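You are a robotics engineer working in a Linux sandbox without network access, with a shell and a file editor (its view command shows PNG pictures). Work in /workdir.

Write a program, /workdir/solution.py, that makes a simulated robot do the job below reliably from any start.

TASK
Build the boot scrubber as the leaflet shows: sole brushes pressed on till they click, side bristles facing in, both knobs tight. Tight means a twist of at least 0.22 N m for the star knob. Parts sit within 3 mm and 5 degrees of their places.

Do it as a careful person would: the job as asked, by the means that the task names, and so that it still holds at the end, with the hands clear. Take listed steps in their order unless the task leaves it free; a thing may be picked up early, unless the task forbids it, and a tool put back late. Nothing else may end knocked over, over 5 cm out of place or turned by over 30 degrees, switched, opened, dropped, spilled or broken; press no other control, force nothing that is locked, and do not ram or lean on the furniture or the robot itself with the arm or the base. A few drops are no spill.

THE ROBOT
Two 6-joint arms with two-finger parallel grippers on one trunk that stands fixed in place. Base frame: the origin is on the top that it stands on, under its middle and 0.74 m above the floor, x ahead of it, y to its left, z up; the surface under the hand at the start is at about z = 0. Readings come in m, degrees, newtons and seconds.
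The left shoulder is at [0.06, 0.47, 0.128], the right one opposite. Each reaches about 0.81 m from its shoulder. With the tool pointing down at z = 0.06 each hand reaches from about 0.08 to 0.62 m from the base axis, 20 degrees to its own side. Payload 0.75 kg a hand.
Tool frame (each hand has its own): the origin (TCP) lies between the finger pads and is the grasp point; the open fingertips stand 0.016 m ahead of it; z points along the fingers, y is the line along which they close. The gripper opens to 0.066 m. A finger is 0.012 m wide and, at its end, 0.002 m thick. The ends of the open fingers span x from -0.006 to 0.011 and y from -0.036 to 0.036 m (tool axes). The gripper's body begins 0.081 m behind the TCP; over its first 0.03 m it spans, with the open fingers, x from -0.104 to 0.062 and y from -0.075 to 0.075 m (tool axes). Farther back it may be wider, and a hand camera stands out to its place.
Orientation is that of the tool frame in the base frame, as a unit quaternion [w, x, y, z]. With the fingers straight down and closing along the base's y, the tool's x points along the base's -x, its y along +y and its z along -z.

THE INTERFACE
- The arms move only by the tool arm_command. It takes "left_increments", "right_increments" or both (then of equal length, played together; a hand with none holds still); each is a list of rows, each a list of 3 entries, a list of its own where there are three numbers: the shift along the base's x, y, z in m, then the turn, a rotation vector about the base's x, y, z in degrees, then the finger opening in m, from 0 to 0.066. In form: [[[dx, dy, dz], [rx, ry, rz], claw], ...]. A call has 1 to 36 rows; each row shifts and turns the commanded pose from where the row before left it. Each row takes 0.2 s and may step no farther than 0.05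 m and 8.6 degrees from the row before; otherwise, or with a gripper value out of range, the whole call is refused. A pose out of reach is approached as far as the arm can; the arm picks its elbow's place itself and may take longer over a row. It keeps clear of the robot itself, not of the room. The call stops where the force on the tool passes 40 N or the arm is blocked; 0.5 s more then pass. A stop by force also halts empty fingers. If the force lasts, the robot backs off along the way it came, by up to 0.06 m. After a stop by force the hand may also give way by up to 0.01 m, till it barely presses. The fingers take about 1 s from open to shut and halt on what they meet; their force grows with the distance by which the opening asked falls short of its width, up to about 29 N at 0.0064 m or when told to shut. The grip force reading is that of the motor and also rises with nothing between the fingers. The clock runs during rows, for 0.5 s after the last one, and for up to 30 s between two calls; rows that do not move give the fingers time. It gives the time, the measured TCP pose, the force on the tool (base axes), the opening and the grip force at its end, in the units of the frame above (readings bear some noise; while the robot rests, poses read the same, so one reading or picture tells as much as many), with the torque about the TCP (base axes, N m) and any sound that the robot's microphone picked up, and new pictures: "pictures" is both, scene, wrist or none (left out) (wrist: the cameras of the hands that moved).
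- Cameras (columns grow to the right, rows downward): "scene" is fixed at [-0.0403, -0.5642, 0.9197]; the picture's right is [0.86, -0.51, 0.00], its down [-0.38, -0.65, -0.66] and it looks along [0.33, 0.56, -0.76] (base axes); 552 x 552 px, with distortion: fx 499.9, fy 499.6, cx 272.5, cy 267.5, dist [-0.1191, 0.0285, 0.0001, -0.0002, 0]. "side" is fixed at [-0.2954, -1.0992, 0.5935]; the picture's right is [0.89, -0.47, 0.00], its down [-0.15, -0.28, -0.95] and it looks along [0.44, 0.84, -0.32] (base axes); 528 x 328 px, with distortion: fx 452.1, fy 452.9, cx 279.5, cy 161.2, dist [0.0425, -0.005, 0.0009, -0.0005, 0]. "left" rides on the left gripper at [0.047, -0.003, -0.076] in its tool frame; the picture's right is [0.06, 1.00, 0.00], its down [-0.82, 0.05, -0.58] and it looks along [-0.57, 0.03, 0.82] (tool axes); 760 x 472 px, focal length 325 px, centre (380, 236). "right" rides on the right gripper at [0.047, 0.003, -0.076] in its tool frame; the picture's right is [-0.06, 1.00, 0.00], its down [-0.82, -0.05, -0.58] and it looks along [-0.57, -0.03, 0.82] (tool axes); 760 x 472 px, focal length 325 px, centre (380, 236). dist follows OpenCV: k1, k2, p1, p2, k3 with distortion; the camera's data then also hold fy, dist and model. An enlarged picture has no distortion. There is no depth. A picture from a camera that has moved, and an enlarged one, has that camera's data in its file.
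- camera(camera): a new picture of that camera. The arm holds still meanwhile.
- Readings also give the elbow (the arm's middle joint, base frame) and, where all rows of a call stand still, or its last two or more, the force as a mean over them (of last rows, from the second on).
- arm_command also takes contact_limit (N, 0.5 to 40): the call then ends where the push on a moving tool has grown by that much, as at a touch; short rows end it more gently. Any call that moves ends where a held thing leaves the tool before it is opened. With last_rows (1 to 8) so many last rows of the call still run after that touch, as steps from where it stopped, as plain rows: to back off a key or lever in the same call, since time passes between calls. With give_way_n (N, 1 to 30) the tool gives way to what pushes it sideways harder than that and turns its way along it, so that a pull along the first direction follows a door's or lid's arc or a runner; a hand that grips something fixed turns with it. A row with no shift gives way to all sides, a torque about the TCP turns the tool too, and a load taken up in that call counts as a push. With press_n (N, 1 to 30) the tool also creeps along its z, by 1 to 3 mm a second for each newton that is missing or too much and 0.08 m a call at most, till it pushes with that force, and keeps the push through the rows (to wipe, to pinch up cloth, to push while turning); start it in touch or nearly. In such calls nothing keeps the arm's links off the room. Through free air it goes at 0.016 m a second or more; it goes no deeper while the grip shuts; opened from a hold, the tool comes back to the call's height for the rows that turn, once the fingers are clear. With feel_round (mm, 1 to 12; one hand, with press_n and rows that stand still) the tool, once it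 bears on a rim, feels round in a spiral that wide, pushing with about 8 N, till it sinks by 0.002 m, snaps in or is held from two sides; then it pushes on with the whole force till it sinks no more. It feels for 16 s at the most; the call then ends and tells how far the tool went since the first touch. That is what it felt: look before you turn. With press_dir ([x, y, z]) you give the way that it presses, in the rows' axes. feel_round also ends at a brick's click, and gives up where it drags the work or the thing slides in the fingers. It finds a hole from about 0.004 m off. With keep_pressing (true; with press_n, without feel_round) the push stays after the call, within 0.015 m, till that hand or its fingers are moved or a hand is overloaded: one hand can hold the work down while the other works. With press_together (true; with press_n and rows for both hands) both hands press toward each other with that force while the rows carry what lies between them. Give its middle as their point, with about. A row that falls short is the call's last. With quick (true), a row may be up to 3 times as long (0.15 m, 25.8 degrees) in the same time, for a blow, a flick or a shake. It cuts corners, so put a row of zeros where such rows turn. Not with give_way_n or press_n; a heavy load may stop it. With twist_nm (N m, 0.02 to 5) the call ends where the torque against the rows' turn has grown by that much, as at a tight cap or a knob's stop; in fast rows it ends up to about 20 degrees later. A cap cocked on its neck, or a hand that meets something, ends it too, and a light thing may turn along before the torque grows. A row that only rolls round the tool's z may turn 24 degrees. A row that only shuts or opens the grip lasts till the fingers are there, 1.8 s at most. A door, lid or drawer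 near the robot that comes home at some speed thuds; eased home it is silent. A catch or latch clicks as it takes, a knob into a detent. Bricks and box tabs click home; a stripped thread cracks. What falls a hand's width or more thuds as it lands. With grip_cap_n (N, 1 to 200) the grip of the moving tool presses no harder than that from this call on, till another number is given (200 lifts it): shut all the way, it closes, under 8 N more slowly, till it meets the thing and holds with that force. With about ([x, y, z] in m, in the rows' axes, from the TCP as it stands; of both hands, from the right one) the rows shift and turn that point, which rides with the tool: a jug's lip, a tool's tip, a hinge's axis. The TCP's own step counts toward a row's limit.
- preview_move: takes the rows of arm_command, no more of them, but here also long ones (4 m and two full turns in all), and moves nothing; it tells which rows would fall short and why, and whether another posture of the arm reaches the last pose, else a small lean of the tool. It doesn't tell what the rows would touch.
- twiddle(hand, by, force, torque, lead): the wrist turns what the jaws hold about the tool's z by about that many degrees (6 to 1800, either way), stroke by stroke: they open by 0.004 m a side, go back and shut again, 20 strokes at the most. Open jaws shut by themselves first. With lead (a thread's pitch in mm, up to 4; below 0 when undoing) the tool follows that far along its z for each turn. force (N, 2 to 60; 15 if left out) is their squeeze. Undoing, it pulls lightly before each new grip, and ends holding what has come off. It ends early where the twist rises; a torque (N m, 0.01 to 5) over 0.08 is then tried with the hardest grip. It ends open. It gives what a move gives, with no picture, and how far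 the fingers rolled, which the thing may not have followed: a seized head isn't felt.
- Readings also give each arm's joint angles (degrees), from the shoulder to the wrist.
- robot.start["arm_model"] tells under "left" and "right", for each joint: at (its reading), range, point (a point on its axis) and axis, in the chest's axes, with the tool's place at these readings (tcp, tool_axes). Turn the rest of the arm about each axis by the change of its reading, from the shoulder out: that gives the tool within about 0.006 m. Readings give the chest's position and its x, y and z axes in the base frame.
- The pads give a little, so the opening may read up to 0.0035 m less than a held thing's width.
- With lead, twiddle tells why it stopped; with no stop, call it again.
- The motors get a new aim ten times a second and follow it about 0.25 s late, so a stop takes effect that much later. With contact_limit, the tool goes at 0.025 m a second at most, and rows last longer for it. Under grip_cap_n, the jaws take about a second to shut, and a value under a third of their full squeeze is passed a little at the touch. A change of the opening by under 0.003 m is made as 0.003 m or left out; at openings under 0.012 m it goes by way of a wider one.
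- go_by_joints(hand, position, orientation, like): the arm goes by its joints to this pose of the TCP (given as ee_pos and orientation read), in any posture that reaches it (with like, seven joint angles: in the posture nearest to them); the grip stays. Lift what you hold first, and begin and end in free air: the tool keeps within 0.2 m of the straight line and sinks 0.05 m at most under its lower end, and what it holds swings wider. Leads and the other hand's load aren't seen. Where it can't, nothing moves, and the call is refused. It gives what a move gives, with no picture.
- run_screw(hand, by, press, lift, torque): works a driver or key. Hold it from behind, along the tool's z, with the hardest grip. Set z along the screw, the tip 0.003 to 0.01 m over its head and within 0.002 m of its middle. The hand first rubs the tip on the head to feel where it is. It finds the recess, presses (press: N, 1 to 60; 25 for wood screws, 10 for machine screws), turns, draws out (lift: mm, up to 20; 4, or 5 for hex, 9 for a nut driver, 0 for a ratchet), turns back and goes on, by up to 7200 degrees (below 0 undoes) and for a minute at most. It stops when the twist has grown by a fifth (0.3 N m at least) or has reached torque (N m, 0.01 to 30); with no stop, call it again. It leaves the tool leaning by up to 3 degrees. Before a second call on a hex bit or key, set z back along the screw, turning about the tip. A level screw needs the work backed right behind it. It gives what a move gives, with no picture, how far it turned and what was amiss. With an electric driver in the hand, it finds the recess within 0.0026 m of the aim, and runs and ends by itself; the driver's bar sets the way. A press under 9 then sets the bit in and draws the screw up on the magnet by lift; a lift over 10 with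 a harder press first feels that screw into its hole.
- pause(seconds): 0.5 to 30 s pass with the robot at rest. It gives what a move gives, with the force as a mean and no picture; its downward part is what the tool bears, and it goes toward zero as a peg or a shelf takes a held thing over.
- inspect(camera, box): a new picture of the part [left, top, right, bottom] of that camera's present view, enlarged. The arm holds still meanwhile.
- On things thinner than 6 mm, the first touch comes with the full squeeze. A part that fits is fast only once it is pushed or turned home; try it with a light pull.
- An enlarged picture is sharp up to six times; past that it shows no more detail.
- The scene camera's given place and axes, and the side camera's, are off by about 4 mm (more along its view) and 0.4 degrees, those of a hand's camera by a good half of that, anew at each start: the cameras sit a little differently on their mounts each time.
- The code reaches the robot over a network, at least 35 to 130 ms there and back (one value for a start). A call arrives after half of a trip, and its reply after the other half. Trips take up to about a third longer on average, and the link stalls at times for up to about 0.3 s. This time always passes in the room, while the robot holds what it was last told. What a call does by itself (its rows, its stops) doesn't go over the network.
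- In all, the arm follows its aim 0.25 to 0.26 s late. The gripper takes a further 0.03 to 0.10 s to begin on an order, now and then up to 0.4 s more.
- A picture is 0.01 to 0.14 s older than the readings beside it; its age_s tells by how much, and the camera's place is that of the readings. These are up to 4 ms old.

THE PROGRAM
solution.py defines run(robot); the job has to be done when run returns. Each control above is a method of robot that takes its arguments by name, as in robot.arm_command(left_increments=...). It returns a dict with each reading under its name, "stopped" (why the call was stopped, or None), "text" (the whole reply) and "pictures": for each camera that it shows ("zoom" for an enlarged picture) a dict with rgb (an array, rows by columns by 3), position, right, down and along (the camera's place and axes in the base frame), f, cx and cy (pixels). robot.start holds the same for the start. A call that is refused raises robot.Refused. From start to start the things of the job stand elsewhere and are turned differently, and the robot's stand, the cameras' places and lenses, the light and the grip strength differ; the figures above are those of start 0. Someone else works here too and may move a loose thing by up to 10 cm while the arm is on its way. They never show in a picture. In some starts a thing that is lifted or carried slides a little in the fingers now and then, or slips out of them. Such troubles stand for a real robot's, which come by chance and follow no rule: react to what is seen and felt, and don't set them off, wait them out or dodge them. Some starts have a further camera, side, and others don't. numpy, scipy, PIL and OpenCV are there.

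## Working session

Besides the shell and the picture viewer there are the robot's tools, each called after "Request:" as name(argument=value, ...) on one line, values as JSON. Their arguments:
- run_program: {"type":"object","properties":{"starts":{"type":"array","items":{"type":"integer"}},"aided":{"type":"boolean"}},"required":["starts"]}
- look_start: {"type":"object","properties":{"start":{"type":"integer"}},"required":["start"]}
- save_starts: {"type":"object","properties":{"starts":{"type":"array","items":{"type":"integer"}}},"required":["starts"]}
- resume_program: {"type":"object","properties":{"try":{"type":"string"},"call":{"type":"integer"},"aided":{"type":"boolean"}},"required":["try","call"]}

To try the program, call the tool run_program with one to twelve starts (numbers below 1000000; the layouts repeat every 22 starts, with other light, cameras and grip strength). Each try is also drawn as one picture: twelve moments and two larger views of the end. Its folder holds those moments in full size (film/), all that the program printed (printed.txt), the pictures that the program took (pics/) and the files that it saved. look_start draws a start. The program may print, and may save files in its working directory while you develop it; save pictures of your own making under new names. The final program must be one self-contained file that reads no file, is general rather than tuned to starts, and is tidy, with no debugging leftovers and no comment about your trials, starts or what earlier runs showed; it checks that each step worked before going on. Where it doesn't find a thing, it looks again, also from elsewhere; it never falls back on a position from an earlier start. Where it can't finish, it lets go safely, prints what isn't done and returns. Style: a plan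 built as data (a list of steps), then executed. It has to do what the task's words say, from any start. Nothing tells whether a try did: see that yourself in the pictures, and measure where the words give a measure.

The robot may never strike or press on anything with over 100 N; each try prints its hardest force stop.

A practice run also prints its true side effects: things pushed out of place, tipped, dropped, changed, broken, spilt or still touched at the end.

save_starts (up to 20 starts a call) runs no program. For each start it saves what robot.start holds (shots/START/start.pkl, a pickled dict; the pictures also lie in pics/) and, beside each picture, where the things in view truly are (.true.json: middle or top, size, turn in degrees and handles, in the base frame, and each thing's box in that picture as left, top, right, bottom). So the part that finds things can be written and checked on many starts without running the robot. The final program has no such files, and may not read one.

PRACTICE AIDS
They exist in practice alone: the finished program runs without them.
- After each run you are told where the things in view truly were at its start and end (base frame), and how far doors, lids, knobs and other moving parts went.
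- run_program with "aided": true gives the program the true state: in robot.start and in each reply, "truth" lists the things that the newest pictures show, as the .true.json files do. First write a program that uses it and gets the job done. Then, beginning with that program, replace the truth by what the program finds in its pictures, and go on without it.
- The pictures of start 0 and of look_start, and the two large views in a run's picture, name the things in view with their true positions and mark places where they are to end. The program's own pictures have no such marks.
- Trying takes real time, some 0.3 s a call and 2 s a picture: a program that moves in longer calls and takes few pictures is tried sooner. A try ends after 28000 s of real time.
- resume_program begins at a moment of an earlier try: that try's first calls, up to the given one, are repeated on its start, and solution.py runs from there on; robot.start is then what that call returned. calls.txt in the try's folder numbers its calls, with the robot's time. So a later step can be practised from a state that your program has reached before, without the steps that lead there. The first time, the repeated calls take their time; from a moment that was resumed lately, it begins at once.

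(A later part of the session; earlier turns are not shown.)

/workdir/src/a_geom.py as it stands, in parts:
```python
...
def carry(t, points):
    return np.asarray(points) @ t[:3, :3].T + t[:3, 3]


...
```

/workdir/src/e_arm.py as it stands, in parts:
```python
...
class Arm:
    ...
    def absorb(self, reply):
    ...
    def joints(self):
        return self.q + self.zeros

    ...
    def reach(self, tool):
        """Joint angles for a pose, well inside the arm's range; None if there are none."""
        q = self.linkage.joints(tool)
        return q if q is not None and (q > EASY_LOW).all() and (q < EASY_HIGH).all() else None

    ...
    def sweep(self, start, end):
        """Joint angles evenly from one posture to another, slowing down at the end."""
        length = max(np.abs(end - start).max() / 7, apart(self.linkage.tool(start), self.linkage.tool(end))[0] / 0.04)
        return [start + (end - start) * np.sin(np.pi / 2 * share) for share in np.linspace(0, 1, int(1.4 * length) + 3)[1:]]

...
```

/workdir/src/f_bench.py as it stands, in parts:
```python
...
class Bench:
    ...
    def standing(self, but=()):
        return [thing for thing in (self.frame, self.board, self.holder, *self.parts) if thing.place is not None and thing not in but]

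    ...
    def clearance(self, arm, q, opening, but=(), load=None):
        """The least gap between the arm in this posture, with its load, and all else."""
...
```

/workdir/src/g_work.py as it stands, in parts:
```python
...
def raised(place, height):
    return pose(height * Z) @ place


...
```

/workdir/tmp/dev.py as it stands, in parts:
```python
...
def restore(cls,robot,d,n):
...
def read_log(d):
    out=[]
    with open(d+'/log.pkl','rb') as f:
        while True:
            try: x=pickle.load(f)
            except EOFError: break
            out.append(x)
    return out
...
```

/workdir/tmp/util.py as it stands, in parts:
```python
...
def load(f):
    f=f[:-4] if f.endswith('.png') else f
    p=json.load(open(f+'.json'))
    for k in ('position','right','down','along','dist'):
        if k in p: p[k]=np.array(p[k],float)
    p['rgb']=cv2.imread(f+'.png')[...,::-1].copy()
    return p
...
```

```bash
cd /workdir; cut -c1-200 runs/021_start0/dbg.txt | grep -v '!'
```

```text
291:709 lower 3 [0.07 -0.05 7.09 -0.30 0.10 -0.03] [-1.60 2.20 16.0] 0.0345
291:709 low -110.3 -110.3 [0.07 -0.05 7.09 -0.30 0.10] [-1.60 2.20 16.0] M [0.35 0.36 0.03] 0.0345 () 
292:711 stroke -165.0 -165.0 [0.29 0.89 6.87 -0.97 -0.44] [-2.50 3.50 14.1] M [0.38 -0.08 0.03] 0.0345 () 
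296:728 stroke -164.9 -164.5 [3.42 -0.99 -1.13 -0.63 -0.37] [6.00 -4.90 1.20] M [0.41 -0.19 0.04] 0.0345 () 
301:745 stroke -164.1 -164.2 [1.80 0.25 9.69 -1.20 1.33] [1.50 -2.20 1.00] M [0.45 -0.12 0.01] 0.0345 () 
305:759 stroke -164.5 -164.3 [1.61 0.25 10.6 -1.31 1.31] [0.30 -0.80 2.30] M [0.45 -0.16 0.04] 0.0345 () 
310:776 stroke -164.6 -164.4 [2.33 -0.62 -5.95 -1.01 2.83] [4.60 -2.00 7.70] M [-0.01 0.02 0.05] 0.0342 () 
314:793 stroke -164.8 -164.8 [3.22 -0.74 -10.7 -0.69 3.02] [6.30 -4.80 0.60] M [0.56 -0.37 0.00] 0.0326 () 
318:809 stroke -164.7 -164.6 [3.02 -0.54 -9.05 -0.78 2.88] [5.50 -5.50 -0.80] M [0.55 -0.30 0.05] 0.0337 () 
322:826 stroke -164.8 -164.8 [2.93 -0.44 -7.53 -0.85 2.62] [5.40 -6.20 0.10] M [0.47 -0.24 0.06] 0.0345 () 
326:842 stroke -164.3 -164.2 [3.13 -0.34 -8.04 -0.88 2.74] [4.20 -3.60 1.70] M [0.51 -0.21 -0.01] 0.0345 () 
330:855 stroke -113.2 -113.2 [3.28 1.21 -7.42 1.90 2.75] [-1.20 3.70 1.00] M [-0.46 -0.11 -0.16] 0.0345 () stopped in row 26 (left hand): the torque grew by the amount asked; the commande
331:856 step -113.5 -115.2 [3.18 1.33 -7.43 1.88 2.87] [0.60 -2.30 1.10] M [0.05 -0.06 0.18] 0.0345 () 
332:857 step -115.4 -117.2 [3.28 1.23 -7.42 1.67 2.82] [1.20 -3.60 0.00] M [0.29 0.05 0.25] 0.0345 () 
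333:858 step -117.2 -119.2 [3.28 1.13 -7.43 1.67 2.93] [2.10 -1.30 0.30] M [0.23 0.02 0.27] 0.0345 () 
334:860 step -118.7 -121.2 [3.28 1.12 -7.42 1.71 2.81] [1.30 -2.40 1.20] M [0.24 0.09 0.32] 0.0345 () 
335:861 step -120.6 -123.2 [3.37 1.02 -7.41 1.51 2.77] [2.10 -2.80 -3.20] M [0.21 -0.02 0.39] 0.0345 () 
336:862 step -122.6 -125.2 [3.37 1.02 -7.42 1.51 2.88] [1.50 -2.30 -2.90] M [0.16 -0.05 0.42] 0.0345 () 
337:863 step -124.4 -127.2 [3.37 0.92 -7.42 1.41 2.85] [1.30 -3.70 -2.30] M [0.19 -0.06 0.49] 0.0345 () 
338:864 step -126.3 -129.2 [3.37 0.83 -7.43 1.30 2.94] [1.80 -2.80 -3.50] M [0.20 -0.06 0.52] 0.0345 () 
339:865 step -128.1 -131.2 [3.37 0.72 -7.43 1.20 2.92] [0.70 -2.60 -2.20] M [0.15 -0.09 0.58] 0.0345 () 
340:866 step -130.0 -133.2 [3.37 0.73 -7.44 1.09 3.02] [1.90 -4.00 2.50] M [0.21 0.08 0.61] 0.0345 () 
341:868 step -131.9 -135.2 [3.47 0.74 -7.45 0.98 3.11] [2.90 -4.00 0.40] M [0.28 -0.02 0.62] 0.0347 () 
342:869 step -133.7 -137.2 [3.56 0.63 -7.43 0.90 2.97] [3.00 -4.10 2.40] M [0.22 0.00 0.69] 0.0347 () 
343:870 step -135.8 -139.2 [3.46 0.54 -7.44 0.68 3.05] [1.40 -3.40 -0.20] M [0.32 -0.05 0.73] 0.0347 () 
344:871 step -137.5 -141.2 [3.46 0.55 -7.45 0.67 3.17] [1.10 -3.10 -0.90] M [0.29 -0.12 0.73] 0.0348 () 
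346:874 real 187 cpu 0.966
```

```bash
cd /workdir; cat > tmp/show.sh <<'E'
#!/bin/bash
# show.sh dir lo hi [exclude] [width]
awk -F: -v a=$2 -v b=$3 '$1+0>=a && $1+0<=b' /workdir/runs/$1/dbg.txt | grep -vE "cand|${4:-zzzz}" | sed 's/stopped in row [0-9]* (\(left\|right\) hand): //g; s/; the commanded pose is now the measured one//g' | cut -c1-${5:-170}
E
chmod +x tmp/show.sh; tmp/show.sh 020_start0 50 92 "frame|stage|lifted|KEPT"; echo; tmp/show.sh 020_start13 120 135 "frame|stage|lifted|KEPT";  echo; tmp/show.sh 020_start13 277 361 "frame|stage|lifted|KEPT|shut|at grip|ground|pre |^ "
```

```text
53:138 seek yellow sole brush <367.1 480.8 16.9|y174.0 t90.9>
53:138 ground 0 [-0.50 -0.23 -0.22 0.05] <367.1 480.8 17.1|y174.0 t90.9>
53:138 plan yellow sole brush 0 0
53:138 plan yellow sole brush 3749 10 (5.8 left <-17.8 -13.9 22.5|y0.0 t90.0> <425.0 503.0 9.0|y180.0 t32.0> 0.066 0.056)
55:147 pre <366.8 479.9 16.7|y174.0 t90.7> (0.961 0.929 0.945) [-0.33 -0.90 -0.39 0.15 0.09 0.01]
58:153 at grip [-0.31 1.39 0.61 3.17 -4.22 0.67] [1.30 -0.10 1.60]
59:154 shut 0.0442 0.045 [0.50 -0.30 7.10] [0.26 2.04 -0.76 0.12 -0.26 -0.04]
64:165 set 2 [0.12 0.49 1.97 0.08 0.05 -0.12] [-3.00 0.90 -0.40]
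65:166 set -2 [0.40 -0.03 -0.95 0.12 -0.37 0.17] [-3.50 0.00 1.70]
66:167 set -5 [0.80 0.06 -1.15 0.28 -0.51 0.20] [-3.60 -0.50 7.50]
68:170 let go [0.20 -0.16 -0.86 -0.18 0.20 -0.14] [-3.00 0.40 0.60] ()
73:182 seek yellow sole brush <426.8 496.8 -6.4|y-178.0 t0.3>
73:182 ground 0 [-6.82 -6.81 -5.94 -5.93] <427.8 496.8 -0.3|y-178.0 t0.3>
73:182 plan yellow sole brush 70 1 (0.3 left <0.0 0.0 39.0|y0.0 t180.0> <311.5 105.0 7.8|y178.3 t0.0> 0.054 0.043)
75:188 pre <428.1 497.8 -0.4|y-178.0 t0.3> (0 0.861 0.697) [0.34 0.99 -0.16 -0.01 0.00 -0.04]
75:188 SETBACK the yellow sole brush has moved
81:194 seek yellow sole brush <368.1 546.0 -1.9|y-178.1 t0.6>
83:198 seek yellow sole brush <373.2 546.0 -2.9|y-177.2 t0.1>
83:198 ground 0 [-2.99 -2.94 -2.78 -2.73] <373.2 545.9 -0.2|y-177.2 t0.1>
83:198 plan yellow sole brush 100 0
83:198 plan yellow sole brush 5120 0
83:198 plan yellow sole brush 13053 0
83:198 plan yellow sole brush 24178 0
83:198 plan yellow sole brush 5395 0
83:198 plan yellow sole brush 14103 0
83:198 plan yellow sole brush 26164 0
83:198 SETBACK there is no way to get hold of the yellow sole brush
91:237 seek yellow sole brush <373.1 546.0 -2.3|y-176.9 t0.3>
91:237 ground 0 [-2.66 -2.61 -1.97 -1.92] <373.1 546.0 -0.2|y-176.9 t0.3>
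91:237 plan yellow sole brush 98 0
91:237 plan yellow sole brush 4355 0
91:237 plan yellow sole brush 11886 0
91:237 plan yellow sole brush 23224 0
91:237 plan yellow sole brush 5494 0
91:237 plan yellow sole brush 12970 0
91:237 plan yellow sole brush 25599 0
91:237 SETBACK there is no way to get hold of the yellow sole brush

120:304 seek black sole brush <274.2 356.4 5.4|y168.5 t0.2>
120:304 ground 0.00861 [5.13 5.14 5.70 5.71] <274.3 356.2 8.4|y168.7 t0.2>
120:304 plan black sole brush 122 4 (3.8 left <0.0 -36.0 39.0|y0.0 t180.0> <291.9 88.9 8.1|y92.5 t0.2> 0.054 0.039)
122:313 pre <272.3 356.2 8.2|y168.6 t0.3> (0.837 0.883 0.811) [-2.01 -0.03 -0.17 0.04 -0.02 -0.10]
125:318 at grip [1.66 0.53 -0.10 -1.72 3.07 -2.67] [-0.10 -0.30 1.50]
126:320 shut 0.0312 0.032 [1.30 -0.70 3.20] [-1.73 1.32 -0.49 0.14 0.26 0.16]
127:322 SETBACK there is no clear way
132:333 set 2 [-0.95 1.16 2.77 0.10 0.04 -0.09] [0.60 -0.70 0.60]
133:334 set -2 [-0.07 0.69 0.02 -0.15 -0.52 0.05] [1.70 -1.30 3.90]
134:335 set -5 [0.05 1.01 -1.18 -0.15 -0.52 0.06] [-2.70 1.80 12.7]

280:630 line_up (0.253 0.687) [-0.25 0.84 -0.13 0.03 -0.01 0.01] (0.74 0.475) [-1.41 0.31 0.70 -0.71 0.21 -0.62]
283:635 over [-0.14 0.37 39.1 -0.01 -0.40 -0.08]
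284:637 lower 27.5 [-1.35 -0.70 28.9 -0.58 0.02 0.22] [-2.30 -0.20 2.70] 0.0046
285:638 lower 16 [-3.92 -1.06 19.1 -0.47 0.56 0.16] [-6.80 1.40 10.6] 0.0046
286:640 lower 6 [-3.09 -1.56 16.4 -1.01 -0.05 0.20] [-9.60 6.90 27.1] 0.0046
287:642 lower -4 [-1.63 -1.76 10.4 -1.43 -0.55 0.15] [-7.40 7.70 28.3] 0.0046
289:644 let go [-0.89 -1.96 10.1 -1.28 -0.67 0.16] [0.00 -1.80 2.00] ()
299:666 seek side brush <348.2 -101.7 32.8|y-177.7 t0.5>
299:666 plan side brush 10 1 (4.5 right <16.0 2.8 17.1|y0.0 t146.0> <341.4 91.5 84.0|y-87.4 t0.1> 0.066 0.065)
310:695 line_up (0.718 0.564) [-0.09 -0.26 0.19 0.07 0.02 0.07] (0.828 0.751) [-0.78 -0.29 -1.50 -0.07 -0.07 0.45]
313:700 over [1.08 0.61 66.2 0.06 0.01 -0.27]
314:702 lower 57 [0.43 0.39 62.1 0.39 -0.21 -0.08] [1.50 -0.70 1.80] 0.0536
315:707    ! arm_command it sank and bears again, or is held from two sides the right tool went since the first touch: [-0.0002, -0.0002, -0.0225] | it sank and bears aga
315:707 felt [0.43 0.00 39.5 1.95 -0.14 0.50] [-2.10 -1.40 -1.30] 0.0536
316:708 lower 46 [-0.94 0.30 54.5 0.35 -0.93 0.30] [-1.90 -1.60 -4.60] 0.0536
317:710 lower 36 [-0.36 -0.10 46.8 0.58 -1.22 0.37] [0.70 2.10 0.30] 0.0536
318:712 lower 26 [0.01 0.50 39.7 0.89 -0.94 0.03] [-0.30 -2.20 5.70] 0.0536
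319:714 lower 16 [-0.03 -0.01 32.6 1.17 -1.08 -0.35] [-1.20 -3.20 6.00] 0.0536
320:716 lower 6 [0.29 -0.19 21.9 1.11 -0.66 -0.14] [-1.30 -4.20 3.80] 0.0536
321:718 lower -4 [0.29 -0.25 9.23 1.01 -0.65 0.03] [-0.40 -0.80 2.00] 0.0536
323:721 let go [0.99 0.47 9.74 1.12 -0.90 -0.06] [1.80 2.40 0.60] ()
324:723 SETBACK there is no clear way
334:744 seek side brush <322.7 -210.7 32.3|y-179.3 t0.7>
334:744 plan side brush 18 1 (2 right <16.0 -1.0 17.9|y180.0 t168.0> <142.2 83.4 83.6|y92.7 t0.1> 0.066 0.065)
344:764 line_up (0.255 0.643) [-1.12 -2.36 -0.14 0.03 0.03 -0.05] (0.862 0.894) [0.70 -0.32 -2.64 0.16 -0.07 -0.23]
347:769 over [0.53 1.33 62.9 -0.14 0.03 -0.19]
348:770 lower 57 [0.76 0.18 53.9 -0.06 -0.05 -0.19] [1.80 6.70 -0.90] 0.0536
349:772 lower 46 [0.79 0.14 43.6 0.27 -0.05 -0.11] [0.30 6.90 -2.00] 0.0536
350:773 lower 36 [0.81 -0.19 33.4 0.35 -0.12 -0.27] [1.60 8.30 -0.10] 0.0536
351:774 lower 26 [0.71 -0.15 27.0 0.36 -0.30 -0.12] [0.00 -0.50 -1.20] 0.0536
352:776 lower 16 [0.34 -0.29 17.4 0.59 -0.03 -0.25] [2.20 3.80 1.30] 0.0536
353:777 lower 6 [0.36 -0.44 7.95 0.91 -0.03 -0.25] [2.00 5.20 0.50] 0.0536
354:779 lower -4 [0.36 0.48 3.79 1.33 -0.10 -0.17] [-0.30 -1.50 1.80] 0.0536
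356:781 let go [-0.95 -2.91 -0.75 1.10 0.16 -0.28] [0.70 3.10 0.30] ()
361:791 Traceback (most recent call last):
361:791 real 681 cpu 133
```

```bash
cd /workdir; cat > tmp/t37.py <<'E'
import sys; sys.path.insert(0,'/workdir/tmp')
from dev import *
class R: start={}
def worst(b,arm,q,opening,load):
    body=arm.body(q,opening); but=()
    if load: body.append((load[0].kind.shape,body[3][1]@load[1])); but=(load[0],)
    other=b.right if arm is b.left else b.left
    obs=list(zip(['leaf','wall','table'],ROOM))+[(t.kind.name,(t.kind.shape,t.place)) for t in b.standing(but)]+[('other%d'%i,x) for i,x in enumerate(other.body())]
    out=[(round(sh.gap(pl,carry(p,s.probes))*1e3),i,n) for i,(s,p) in enumerate(body) if i for n,(sh,pl) in obs]
    out+=[(round(sh.gap(pl,carry(p,s.probes))*1e3),i,'self%d'%j) for i,(s,p) in enumerate(body) if i>2 for j,(sh,pl) in enumerate(body[:2])]
    return min(out)
if __name__=='__main__':
    b,m=restore(Fitter,R,'020_start13',127); arm=b.left; mv=b.last_move
    q=arm.reach(raised(b.frame.place@m['seat'],.063)@inv(arm.load[1])); q=arm.reach(raised(mv.target,.063)@inv(arm.load[1])); print(arm.joints,q)
    if q is not None:
        t0=time.time(); b.clearance(arm,q,.03,load=arm.load); print(time.time()-t0); print([worst(b,arm,p,.031,arm.load) for p in [arm.joints]+arm.sweep(arm.joints,q)[::3]])
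    print(arm.linkage.joints(raised(mv.target,.063)@inv(arm.load[1])))
    b,m=restore(Fitter,R,'020_start13',min(int(f[-7:-4]) for f in glob.glob('runs/020_start13/k*.pkl') if int(f[-7:-4])>320)); 
    L=read_log('runs/020_start13'); arm=b.right; arm.absorb(L[324][2]); q=arm.reach(PARKED['right']); print(arm.joints,q)
    print([worst(b,arm,p,.066,None) for p in [arm.joints]+arm.sweep(arm.joints,q)[::2]])
E
python tmp/t37.py
```

```text
[ 26.0737 -10.8186 125.805   -0.2702  65.3618  14.9223] [ 60.7517  25.3683  76.7601  -0.1187  77.7682 -26.6968]
0.010400533676147461
[(30, 1, 'bar holder'), (30, 1, 'bar holder'), (30, 1, 'bar holder'), (-1, 6, 'frame'), (9, 4, 'frame')]
[ 60.7517  25.3683  76.7601  -0.1187  77.7682 -26.6968]
[ 57.2034  28.7978  69.2241  23.3684  53.8476 -45.7654] [ -7.7977 -23.2762  95.2557   0.     108.0205  -7.7977]
[(23, 5, 'frame'), (30, 1, 'bar holder'), (30, 1, 'bar holder'), (30, 1, 'bar holder'), (-14, 5, 'leaf'), (-10, 5, 'leaf'), (15, 5, 'leaf'), (30, 1, 'bar holder'), (30, 1, 'bar holder'), (30, 1, 'bar holder'), (30, 1, 'bar holder'), (30, 1, 'bar holder')]
```

```bash
cd /workdir; ls; wc -l src/*.py; cat src/a_geom.py; cat src/d_kin.py
```

```text
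pics
runs
shots
solution.py
src
start0
tmp
   65 src/a_geom.py
  382 src/b_vision.py
  141 src/c_parts.py
   73 src/d_kin.py
  186 src/e_arm.py
  275 src/f_bench.py
  263 src/g_work.py
  135 src/h_job.py
 1520 total
import copy
import functools
import itertools

import cv2
import numpy as np
from scipy.optimize import least_squares
from scipy.spatial.transform import Rotation

MM = 0.001
X, Y, Z = np.eye(3)


# ---------------------------------------------------------------- poses (4 x 4 matrices)

def pose(position=(0, 0, 0), rotation=None):
    out = np.eye(4)
    out[:3, 3] = position
    if rotation is not None:
        out[:3, :3] = rotation
    return out


def shift(x=0.0, y=0.0, z=0.0):
    return pose((x, y, z))


def turn(axis, degrees):
    return pose(rotation=cv2.Rodrigues(np.asarray(axis, float) * np.radians(degrees))[0])


def inv(t):
    return pose(-t[:3, :3].T @ t[:3, 3], t[:3, :3].T)


def carry(t, points):
    return np.asarray(points) @ t[:3, :3].T + t[:3, 3]


def unit(v):
    return v / (np.linalg.norm(v, axis=-1, keepdims=True) + 1e-12)


def rotvec(rotation):
    return Rotation.from_matrix(rotation).as_rotvec()


def nudged(t, step):
    """The pose shifted by step[:3] and turned about its own origin by step[3:], in the outer axes."""
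    return pose(t[:3, 3] + step[:3], cv2.Rodrigues(np.array(step[3:6], float))[0] @ t[:3, :3])


def offset(a, b):
    """The step that takes pose b to pose a."""
    return np.r_[a[:3, 3] - b[:3, 3], rotvec(a[:3, :3] @ b[:3, :3].T)]


def apart(a, b):
    """Distance in m and angle in degrees between two poses."""
    step = offset(a, b)
    return np.linalg.norm(step[:3]), np.degrees(np.linalg.norm(step[3:]))


def heading(v):
    return np.degrees(np.arctan2(v[1], v[0]))


# ---------------------------------------------------------------- the arms' kinematics

UPPER_ARM, FOREARM, HAND = np.array([0.06, 0.0, 0.3]), 0.3, 0.2
JOINT_LOW, JOINT_HIGH = np.array([-175, -104, 2, -175, -105, -175]), np.array([175, 70, 178, 175, 126, 175])


class Linkage:
    """Waist, shoulder, elbow, forearm roll, wrist pitch and wrist roll of one arm, in degrees."""

    def __init__(self, shoulder):
        self.shoulder = np.array(shoulder, float)
        self.mirror = -np.sign(shoulder[1])

    def links(self, q):
        """Poses of the upper arm, the forearm and the tool."""
        upper = pose(self.shoulder) @ turn(Z, self.mirror * q[0]) @ turn(Y, q[1])
        fore = upper @ pose(UPPER_ARM) @ turn(Y, q[2] - 90)
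        wrist = fore @ shift(FOREARM) @ turn(X, self.mirror * q[3]) @ turn(Y, q[4])
        return upper, fore, wrist @ shift(HAND) @ turn(X, self.mirror * q[5]) @ turn(Y, 90)

    def tool(self, q):
        return self.links(q)[2]

    def joints(self, tool, near=None):
        """The joint angles for a pose of the tool, nearest to those given; None where it is out of reach."""
        x, y, z = tool[:3, 3] - HAND * tool[:3, 2] - self.shoulder
        out, length = np.hypot(x, y), np.linalg.norm(UPPER_ARM)
        bend = (out ** 2 + z ** 2 - length ** 2 - FOREARM ** 2) / (2 * length * FOREARM)
        if abs(bend) > 1:
            return None
        bend, crank = np.arccos(bend), np.arctan2(UPPER_ARM[0], UPPER_ARM[2])
        lean = np.arctan2(out, z) - np.arctan2(FOREARM * np.sin(bend), length + FOREARM * np.cos(bend))
        q = np.degrees([self.mirror * np.arctan2(y, x), lean - crank, bend + crank])
        m = (turn(Z, self.mirror * q[0]) @ turn(Y, q[1] + q[2] - 90)).T[:3, :3] @ (tool @ turn(Y, -90))[:3, :3]
        options = []
        for s in (1, -1):
            wrist = np.degrees([self.mirror * np.arctan2(s * m[1, 0], -s * m[2, 0]), s * np.arccos(np.clip(m[0, 0], -1, 1)),
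                                self.mirror * np.arctan2(s * m[0, 1], s * m[0, 2])])
            options.append(np.r_[q, wrist])
        if near is None:
            return options[0]
        options = [near + (o - near + 180) % 360 - 180 for o in options]
        return min(options, key=lambda o: np.abs(o - near).sum())


# ---------------------------------------------------------------- the robot's body and the room, in mm

BASE = Shape([rod(0, 0, 105, (-128, -95)), rod(0, 0, 80, (-95, -40)), rod(0, 0, 62, (-40, 35))])
UPPER_LINK = Shape([block((-25, 25), (-32, 32), (0, 325)), block((25, 85), (-45, 45), (272, 325))], 8)
FORE_LINK = Shape([block((-20, 70), (-45, 45), (-25, 25)), block((70, 200), (-28, 28), (-25, 25)),
                   block((200, 325), (-36, 36), (-30, 30))], 8)
PALM = Shape([block((-25, 23), (-76, 76), (-96, -72)), block((-40, 20), (-32, 32), (-200, -84)),
              block((23, 62), (-11, 11), (-92, -70)),
              block((-116, -40), (-24, 24), (-134, -115)), block((-116, -55), (-24, 24), (-115, -96), top=((-110, -98), (-24, 24)))])
FINGER = Shape([block((-24, 22), (4.5, 28), (-72, -45), top=((-29, 28), (2.5, 27))),
                block((-29, 28), (2.5, 27), (-45, -25), top=((-20, 22), (1.5, 20))),
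                block((-20, 22), (1.5, 20), (-25, 0), top=((-7, 12), (0.3, 8))),
                block((-7, 12), (0.3, 8), (0, 16), top=((-4, 8), (0, 2.5)))], 2)
MIRROR = np.diag([1.0, -1.0, 1.0, 1.0])


def hand(tool, opening):
    return [(PALM, tool), (FINGER, tool @ shift(y=opening / 2)), (FINGER, tool @ MIRROR @ shift(y=opening / 2))]


TABLE = Shape([block((-400, 900), (-1000, 700), (-300, 0))])
WALL_AND_POLE = Shape([block((-400, 900), (586, 700), (-10, 900)), rod(0, 0, 55, (-10, 120)), block((-150, 30), (-35, 35), (120, 900))])
LEAFLET_AND_NEXT_WORKPLACE = Shape([block((528, 760), (-108, 328), (-10, 275), top=((705, 760), (-108, 328))),
                                    block((180, 760), (-900, -280), (-10, 90)), block((440, 760), (-900, -285), (90, 290))])
ROOM = [(shape, np.eye(4)) for shape in (LEAFLET_AND_NEXT_WORKPLACE, WALL_AND_POLE, TABLE)]
WORK_AREA = (0.08, 0.68), (-0.29, 0.575)
```

```bash
cd /workdir; cat src/e_arm.py; cat src/c_parts.py
```

```text
# ---------------------------------------------------------------- one arm

WIDE, STILL = 0.066, np.zeros(6)
EASY_LOW, EASY_HIGH = np.array([-120, -75, 27, -115, 18, -168]), np.array([120, 66, 165, 115, 121, 168])
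USUAL_PLAY = np.array([0.1, 0.8, 0.35, 0.1, 0.2, 0.1])


class Setback(Exception):
    """A move or a check went wrong; the step may be tried afresh."""


def camera_pose(picture):
    axes = np.stack([picture["right"], picture["down"], picture["along"]], 1)
    return pose(picture["position"], Rotation.from_matrix(axes).as_matrix())


def between(a, b, share):
    return nudged(a, share * offset(b, a))


class Arm:
    """Moves one arm by its true pose: the readings are put right by the calibration, the joints' play is taken up."""

    def __init__(self, robot, side):
        self.robot, self.side = robot, side
        model = robot.start["arm_model"][side]
        self.linkage = Linkage(np.add(robot.start["chest position"], model["point"][1]))
        self.zeros, self.mount = np.zeros(6), np.eye(4)
        self.absorb(robot.start)
        self.claw, self.aim, self.lag, self.play, self.sounds = WIDE, self.q.copy(), np.zeros(6), USUAL_PLAY, []
        picture = robot.start["pictures"][side]
        self.lens, self.white = inv(self.reading) @ camera_pose(picture), table_colour(picture["rgb"])
        self.optics = picture
        self.sightings, self.load = [], None

    def absorb(self, reply):
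        def read(name):
            return reply[f"{self.side}_{name}"]
        w, x, y, z = read("orientation")
        self.reading = pose(read("ee_pos"), Rotation.from_quat([x, y, z, w]).as_matrix())
        self.q = np.delete(read("joint angles"), 2)
        exact = self.linkage.joints(self.reading, self.q)
        if exact is not None and np.abs(exact - self.q).max() < 0.5:
            self.q = exact
        self.opening, self.force, self.reply = read("opening"), np.array(read("ft_force")), reply
        return reply

    def truly(self, q, reading, zeros=None):
        """The true pose of something on the hand, from its pose as read."""
        return self.linkage.tool(q + (self.zeros if zeros is None else zeros)) @ inv(self.linkage.tool(q)) @ reading

    @property
    def tool(self):
        return self.truly(self.q, self.reading)

    @property
    def joints(self):
        return self.q + self.zeros

    def body(self, q=None, opening=None):
        upper, fore, tool = self.linkage.links(self.joints if q is None else q)
        return [(BASE, pose(self.linkage.shoulder)), (UPPER_LINK, upper), (FORE_LINK, fore),
                *hand(self.tool if q is None else tool, self.opening if opening is None else opening)]

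    def reach(self, tool):
        """Joint angles for a pose, well inside the arm's range; None if there are none."""
        q = self.linkage.joints(tool)
        return q if q is not None and (q > EASY_LOW).all() and (q < EASY_HIGH).all() else None

    @staticmethod
    def strain(q):
        """How near a posture is to the ends of the arm's range: 0 for not at all."""
        return float((ramp(np.minimum(q - EASY_LOW, EASY_HIGH - q), 25, 0) ** 2).sum())

    def line(self, target, pace):
        """Joint angles along the straight way to a pose, a row for each pace, slowing down at the end."""
        q, origin, way = self.joints, self.tool, []
        distance, angle = apart(target, origin)
        count = int(max(distance / pace, angle / min(6.0, pace * 400))) + 1
        for k in range(1, count + 1):
            q = self.linkage.joints(between(origin, target, np.sin(np.pi / 2 * k / count)), q)
            if q is None or (q < JOINT_LOW).any() or (q > JOINT_HIGH).any():
                raise Setback("a pose is out of reach")
            way.append(q)
        return way

    def sweep(self, start, end):
        """Joint angles evenly from one posture to another, slowing down at the end."""
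        length = max(np.abs(end - start).max() / 7, apart(self.linkage.tool(start), self.linkage.tool(end))[0] / 0.04)
        return [start + (end - start) * np.sin(np.pi / 2 * share) for share in np.linspace(0, 1, int(1.4 * length) + 3)[1:]]

    def call(self, control, **arguments):
        reply = self.absorb(control(**arguments))
        if reply.get("heard"):
            self.sounds.append(str(reply["heard"]))
        if reply["stopped"] or "press_n" in arguments or "hand" in arguments:
            self.aim = self.q.copy()
        return reply

    def command(self, rows, **options):
        for start in range(0, len(rows), 36):
            part = [[(row[:3]).tolist(), np.degrees(row[3:]).tolist(), self.claw] for row in rows[start:start + 36]]
            reply = self.call(self.robot.arm_command, **{f"{self.side}_increments": part}, **options)
            if reply["stopped"]:
                break
        return reply

    def follow(self, way, free=True, **options):
        """Runs through true joint angles, one row each. Each joint is led by its lag, and by its play the way it turns.

        After a free move, one that touches nothing, the lag is learnt anew.
        """
        origin, last, rows, sense = self.q, self.q, [], np.zeros(6)
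        for q in way:
            step = q - self.zeros - last
            step[np.abs(step) < np.where(step * sense > 0, 0, 0.06 + self.play / 5)] = 0
            last, sense = last + step, np.where(step == 0, sense, np.sign(step))
            slack = np.clip(self.aim - last - self.lag, -self.play, self.play)
            aim = last + self.lag + np.where(sense == 0, slack, sense * self.play)
            row = offset(self.linkage.tool(aim), self.linkage.tool(self.aim))
            count = int(max(np.linalg.norm(row[:3]) / 0.049, np.degrees(np.linalg.norm(row[3:])) / 8.5)) + 1
            rows += [row / count] * count
            self.aim = aim
        reply = self.command(rows + [STILL] * 2, **options)
        if free and not reply["stopped"]:
            lead = self.aim - self.q
            lag = np.where(sense != 0, lead - sense * self.play, np.clip(self.lag, lead - self.play, lead + self.play))
            self.lag = self.lag + (lag - self.lag) * (0.9 if np.abs(last - origin).max() > 10 else 0.4)
        return reply

    def measure_play(self):
        """Rocks all joints to and fro a little."""
        middle, leads = self.joints, []
        for side in (1, -1, 1):
            self.run(self.sweep(self.joints, middle + side * np.array([1.5, 1.5, -1.5, 2, 2, 2])))
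            leads.append(self.aim - self.q)
        self.play = 0.3 * USUAL_PLAY + 0.3 * np.abs((leads[0] + leads[2]) / 2 - leads[1])
        self.lag = (leads[1] + leads[2]) / 2
        note("play", self.side, self.play, leads[0] - leads[2])  #D

    def run(self, way, **options):
        reply = self.follow(way, **options)
        if reply["stopped"]:
            raise Setback(f"the {self.side} arm was stopped: {reply['stopped']}")

    def go(self, target, pace=0.02, **options):
        self.run(self.line(target, pace), **options)

    def close_in(self, target, way, distances, **options):
        """Comes to a pose along a direction in stages, each of which makes up for the last one's miss."""
        for distance in distances:
            self.go(pose(-distance * MM * way) @ target, 0.005, **options)

    def relax(self):
        """Stops pressing on what the tool touches."""
        self.follow([self.joints], free=False)

    def press(self, force, rows=10, **options):
        """Pushes straight down with this force."""
        return self.command([STILL] * rows, press_n=force, press_dir=[0, 0, -1], **options)

    def fingers(self, opening, **options):
        self.claw = float(np.clip(opening, 0, WIDE))
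        return self.command([STILL] * 3, **options)


def calibrate(arms, landmark):
    """Solves for the arms' joint zeros and camera seats from their sightings of a landmark; gives its pose."""
    landmark = shift(*landmark[:2, 3]) @ turn(Z, heading(landmark[:3, 0]))
    doubts = np.r_[spread((30, 30, 0.5), (0.1, 0.1, 5)), np.tile(np.r_[1.2, 0.6, 0.6, 3, 3, 3, spread(2.5, 0.25)], len(arms))]

    def misses(x):
        values, out = x * doubts, [x]
        place = nudged(landmark, values[:6])
        for arm, own in zip(arms, values[6:].reshape(-1, 12)):
            mount = nudged(np.eye(4), own[6:])
            out += [weight @ offset(arm.truly(q, camera, own[:6]) @ mount @ seen, place)
                    for q, camera, seen, weight in arm.sightings]
        return np.concatenate(out)

    values = least_squares(misses, np.zeros(len(doubts)), loss="soft_l1", f_scale=2.0, xtol=1e-4).x * doubts
    for arm, own in zip(arms, values[6:].reshape(-1, 12)):
        arm.zeros, arm.mount = own[:6], nudged(np.eye(4), own[6:])
    return nudged(landmark, values[:6])


# ---------------------------------------------------------------- the kit, in mm

PLATE_TOP, PIN_TOP, POST_TOP, PEDESTAL_TOP, STUD_TOP = 8.0, 20.0, 42.5, 58.8, 122.5
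ROW_Y, PIN_GAP, STUD_X, SLOT_Y = 18.0, 50.0, 100.0, -88.0
SOLE_TOP, SIDE_HALF, KNOB_TOP, BAR_TOP, BOARD_TOP = 45.0, 25.0, 29.0, 60.0, 8.0
DOWN = turn(Y, 180)


def at(x=0.0, y=0.0, z=0.0):
    return shift(x * MM, y * MM, z * MM)


def frame_shape():
    solids = [block((-129.7, 129.7), (-104.8, 104.8), (2.5, PLATE_TOP), GREEN)]
    for s in (-1, 1):
        solids += [block((s * 89.7, s * 111.4), (ROW_Y - 29.7, ROW_Y + 29.7), (PLATE_TOP, PEDESTAL_TOP), GREEN),
                   block((s * 111.4, s * 116.3), (ROW_Y - 29.7, ROW_Y + 29.7), (PLATE_TOP, 76.5), GREEN),
                   block((s * 80.3, s * 97.7), (SLOT_Y - 8.8, SLOT_Y - 3.15), (PLATE_TOP, POST_TOP), GREEN),
                   block((s * 80.3, s * 97.7), (SLOT_Y + 3.15, SLOT_Y + 8.8), (PLATE_TOP, POST_TOP), GREEN),
                   block((s * 91.2, s * 97.7), (SLOT_Y - 3.15, SLOT_Y + 3.15), (PLATE_TOP, POST_TOP), GREEN),
                   rod(s * STUD_X, ROW_Y, 4, (PEDESTAL_TOP, STUD_TOP - 1.5), STEEL),
                   rod(s * STUD_X, ROW_Y, 4, (STUD_TOP - 1.5, STUD_TOP), STEEL, taper=0.7)]
        solids += [rod(x, ROW_Y + s * PIN_GAP, 3.6, (PIN_TOP - 2, PIN_TOP), STEEL, taper=0.7, ragged=0.4)
                   for x in (-PIN_GAP, 0, PIN_GAP)]
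    return Shape(solids)


def sole_shape(paint):
    """The back lies on z = 0, the bristles point up, y runs along it."""
    return Shape([block((-17, 17), (-75, 75), (0, 18), WOOD),
                  block((-13.5, 13.5), (-71.5, 71.5), (18, SOLE_TOP), paint, top=((-14.7, 14.7), (-72, 72)), ragged=0.8)])


def side_shape():
    """The hole runs along z, the bristles point along x."""
    return Shape([block((-11, 11), (-75, 75), (-SIDE_HALF, SIDE_HALF), WOOD),
                  block((11, 42), (-72.3, 72.3), (-21.7, 21.7), BLUE, ragged=0.8),
                  rod(0, 0, 4.5, (-SIDE_HALF - 0.3, SIDE_HALF + 0.3), HOLE)])


def knob_shape():
    """The hub stands on z = 0, a lobe points along x."""
    lobe = np.array([(12.8, -7.4), (19.7, -2.1), (19.7, 2.1), (12.8, 7.4)])
    lobes = [lobe @ turn(Z, 60 * k)[:2, :2].T for k in range(6)]
    star = [Solid(outline, outline, (17, KNOB_TOP - 0.5), BLACK) for outline in [[lobe[0] for lobe in lobes], *lobes]]
    return Shape([rod(0, 0, 10.5, (0, 17), BLACK), *star, rod(0, 0, 4.2, (-0.4, 0), HOLE)], 1.5)


def bar_solids(z):
    return [block((-90, 90), (-2.4, 2.4), (z, z + BAR_TOP - 0.3), GLOSS),
            block((-90, 90), (-2.4, 2.4), (z + BAR_TOP - 0.3, z + BAR_TOP), SHINE)]


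def grip(centre, closing, approach, depth):
    """The tool's pose with its pads on either side of a point, its fingertips that far past the point."""
    y, z = np.array(closing, float), np.array(approach, float)
    return pose(np.array(centre) * MM, np.c_[np.cross(y, z), y, z]) @ at(z=depth - 16)


def grips_across(centre, closing, approach, width, depth, offsets, pitches, cost=0.0):
    """Grips along a long thing, both ways round; each is (tool pose, width, cost)."""
    along = np.cross(closing, approach)
    return [(grip(centre + along * aside, np.multiply(closing, flip), turn(closing, pitch)[:3, :3] @ approach, depth),
             width * MM, cost + abs(aside) / 20 + abs(pitch) / 15)
            for aside in offsets for pitch in pitches for flip in (1, -1)]


def knob_grips():
    """Across two valleys from above; across the star or the hub at a slant."""
    ways = [turn(Z, 30 * k)[:3, 0] for k in range(12)]
    fitting = [(grip((0, 0, 23), way, -Z, 9), 36 * MM, 0.0) for way in ways[1::2]]
    slanting = [(grip((0, 0, height), way, turn(way, s * pitch)[:3, :3] @ -Z, depth), width * MM, cost)
                for k, way in enumerate(ways) for s in (-1, 1)
                for pitches, height, depth, width, cost in (((25, 35, 45), 23, 7, 36 if k % 2 else 40, 0.5 if k % 2 else 1),
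                                                            ((125, 135), 5, 4, 21, 1)) for pitch in pitches]
    return fitting, slanting


class Kind:
    """What a sort of thing looks like, how it can lie, and how it can be held.

    rests: the ways it lies by itself, each with the turn about the upright after which it looks the same.
    twins: the turns that leave it as it is.
    fitting: the grips that suit fitting it; turning: other grips.
    stages: the ways to set it down that lead on to fitting it, the best first.
    """

    def __init__(self, name, shape, paint, key, rests, twins=(), fitting=(), turning=(), stages=(), halo=0.025):
        self.name, self.shape, self.paint, self.halo = name, shape, paint, halo
        self.key = np.array(key) * MM
        self.rests = [(self.lying(rotation), period) for rotation, period in rests]
        self.twins, self.fitting, self.grips = [np.eye(4), *twins], list(fitting), [*fitting, *turning]
        self.stages = [[self.lying(rotation) for rotation in stage] for stage in stages]

    def doubt(self, place, height=4.0):
        """How far it may be from a pose at rest, in mm and degrees, along the axes that it has in that rest."""
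        if not self.fitting:
            return (8, 8, 1), (0.5, 0.5, 6)
        bristles_up = self.key[2] > 0.03 and place[2, 2] > 0.9
        return (6, 6, height), (height / 4, 0.1, 6) if bristles_up else (height, height, 6)

    def settled(self, place):
        """The pose that it tips into when let go at this one."""
        up = max((rest[2, :3] @ twin[:3, :3] for rest, _ in self.rests for twin in self.twins), key=lambda up: up @ place[2, :3])
        corners = carry(place, self.shape.corners)
        pivot, axis = corners[corners[:, 2].argmin()], np.cross(place[:3, :3] @ up, Z)
        return pose(pivot) @ turn(unit(axis), np.degrees(np.arcsin(np.linalg.norm(axis)))) @ pose(-pivot) @ place

    def lying(self, rotation):
        """The pose in which it rests on z = 0 with its key point over the origin."""
        x, y, _ = carry(rotation, self.key)
        return shift(-x, -y, -carry(rotation, self.shape.corners)[:, 2].min()) @ rotation


def sole_kind(name, paint):
    offsets, pitches = (0, -12, 12, -24, 24, -36, 36), (0, -12, 12, -24, 24)
    turning = [g for s in (-1, 1) for g in grips_across((s * 9, 0, 22.5), Z, -s * X, 45, 7, offsets[:5], pitches)]
    return Kind(name, sole_shape(paint), paint, (0, 0, 32), [(np.eye(4), 180), (turn(Y, 92), 360)], [turn(Z, 180)],
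                grips_across((0, 0, SOLE_TOP - 11), X, -Z, 32, 11, offsets, pitches), turning,
                [[np.eye(4)], [turn(Y, 32), turn(Y, -32)]])


FRAME = Kind("frame", frame_shape(), GREEN, (0, 0, 0), [(np.eye(4), 360)], halo=None)
YELLOW_SOLE, BLACK_SOLE = sole_kind("yellow sole brush", YELLOW), sole_kind("black sole brush", BLACK)
SIDE_BRUSH = Kind(
    "side brush", side_shape(), BLUE, (27, 0, 0), [(np.eye(4), 360), (turn(Y, -90), 180)], [turn(X, 180)],
    [g for s in (-1, 1) for g in grips_across((16, 0, s * 13), X, -s * Z, 54, 11, (0, -15, 15), (0, -12, 12, -24, 24, -34, 34))],
    grips_across((0, 0, 0), Z, -X, 50, -16, (0, -15, 15), (0, -15, 15)), [[np.eye(4), turn(X, 180)]])
KNOB = Kind("star knob", knob_shape(), BLACK, (0, 0, 20),
            [(np.eye(4), 60), (turn(X, 180), 60), (turn(X, 66), 360)],
            [turn(Z, 60 * k) for k in range(1, 6)], *knob_grips(),
            [[np.eye(4)], [turn(X, 80) @ turn(Z, 30 * k) for k in range(12)]])
BAR = Kind("mud bar", Shape(bar_solids(0)), SHINE, (0, 0, 30),
           [(turn(X, 90), 180)], [turn(Z, 180)], grips_across((0, 0, BAR_TOP - 14), Y, -Z, 5, 14, (0, -15, 15), (0, -12, 12)))
HOLDER = Kind("bar holder", Shape([block((-70, 70), (s * 2.8, s * 18), (0, 22), WOOD) for s in (-1, 1)]), WOOD, (0, 10, 22),
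              [(np.eye(4), 360)])
HELD_BAR = Kind("mud bar in its holder", Shape(HOLDER.shape.solids + bar_solids(8)),
                WOOD, (0, 10, 22), [(np.eye(4), 360)])
BOARD = Kind("board", Shape([block((-85, 85), (-120, 120), (0, BOARD_TOP), WOOD)]), WOOD, (0, 0, 0), [(np.eye(4), 180)], halo=0.2)
```

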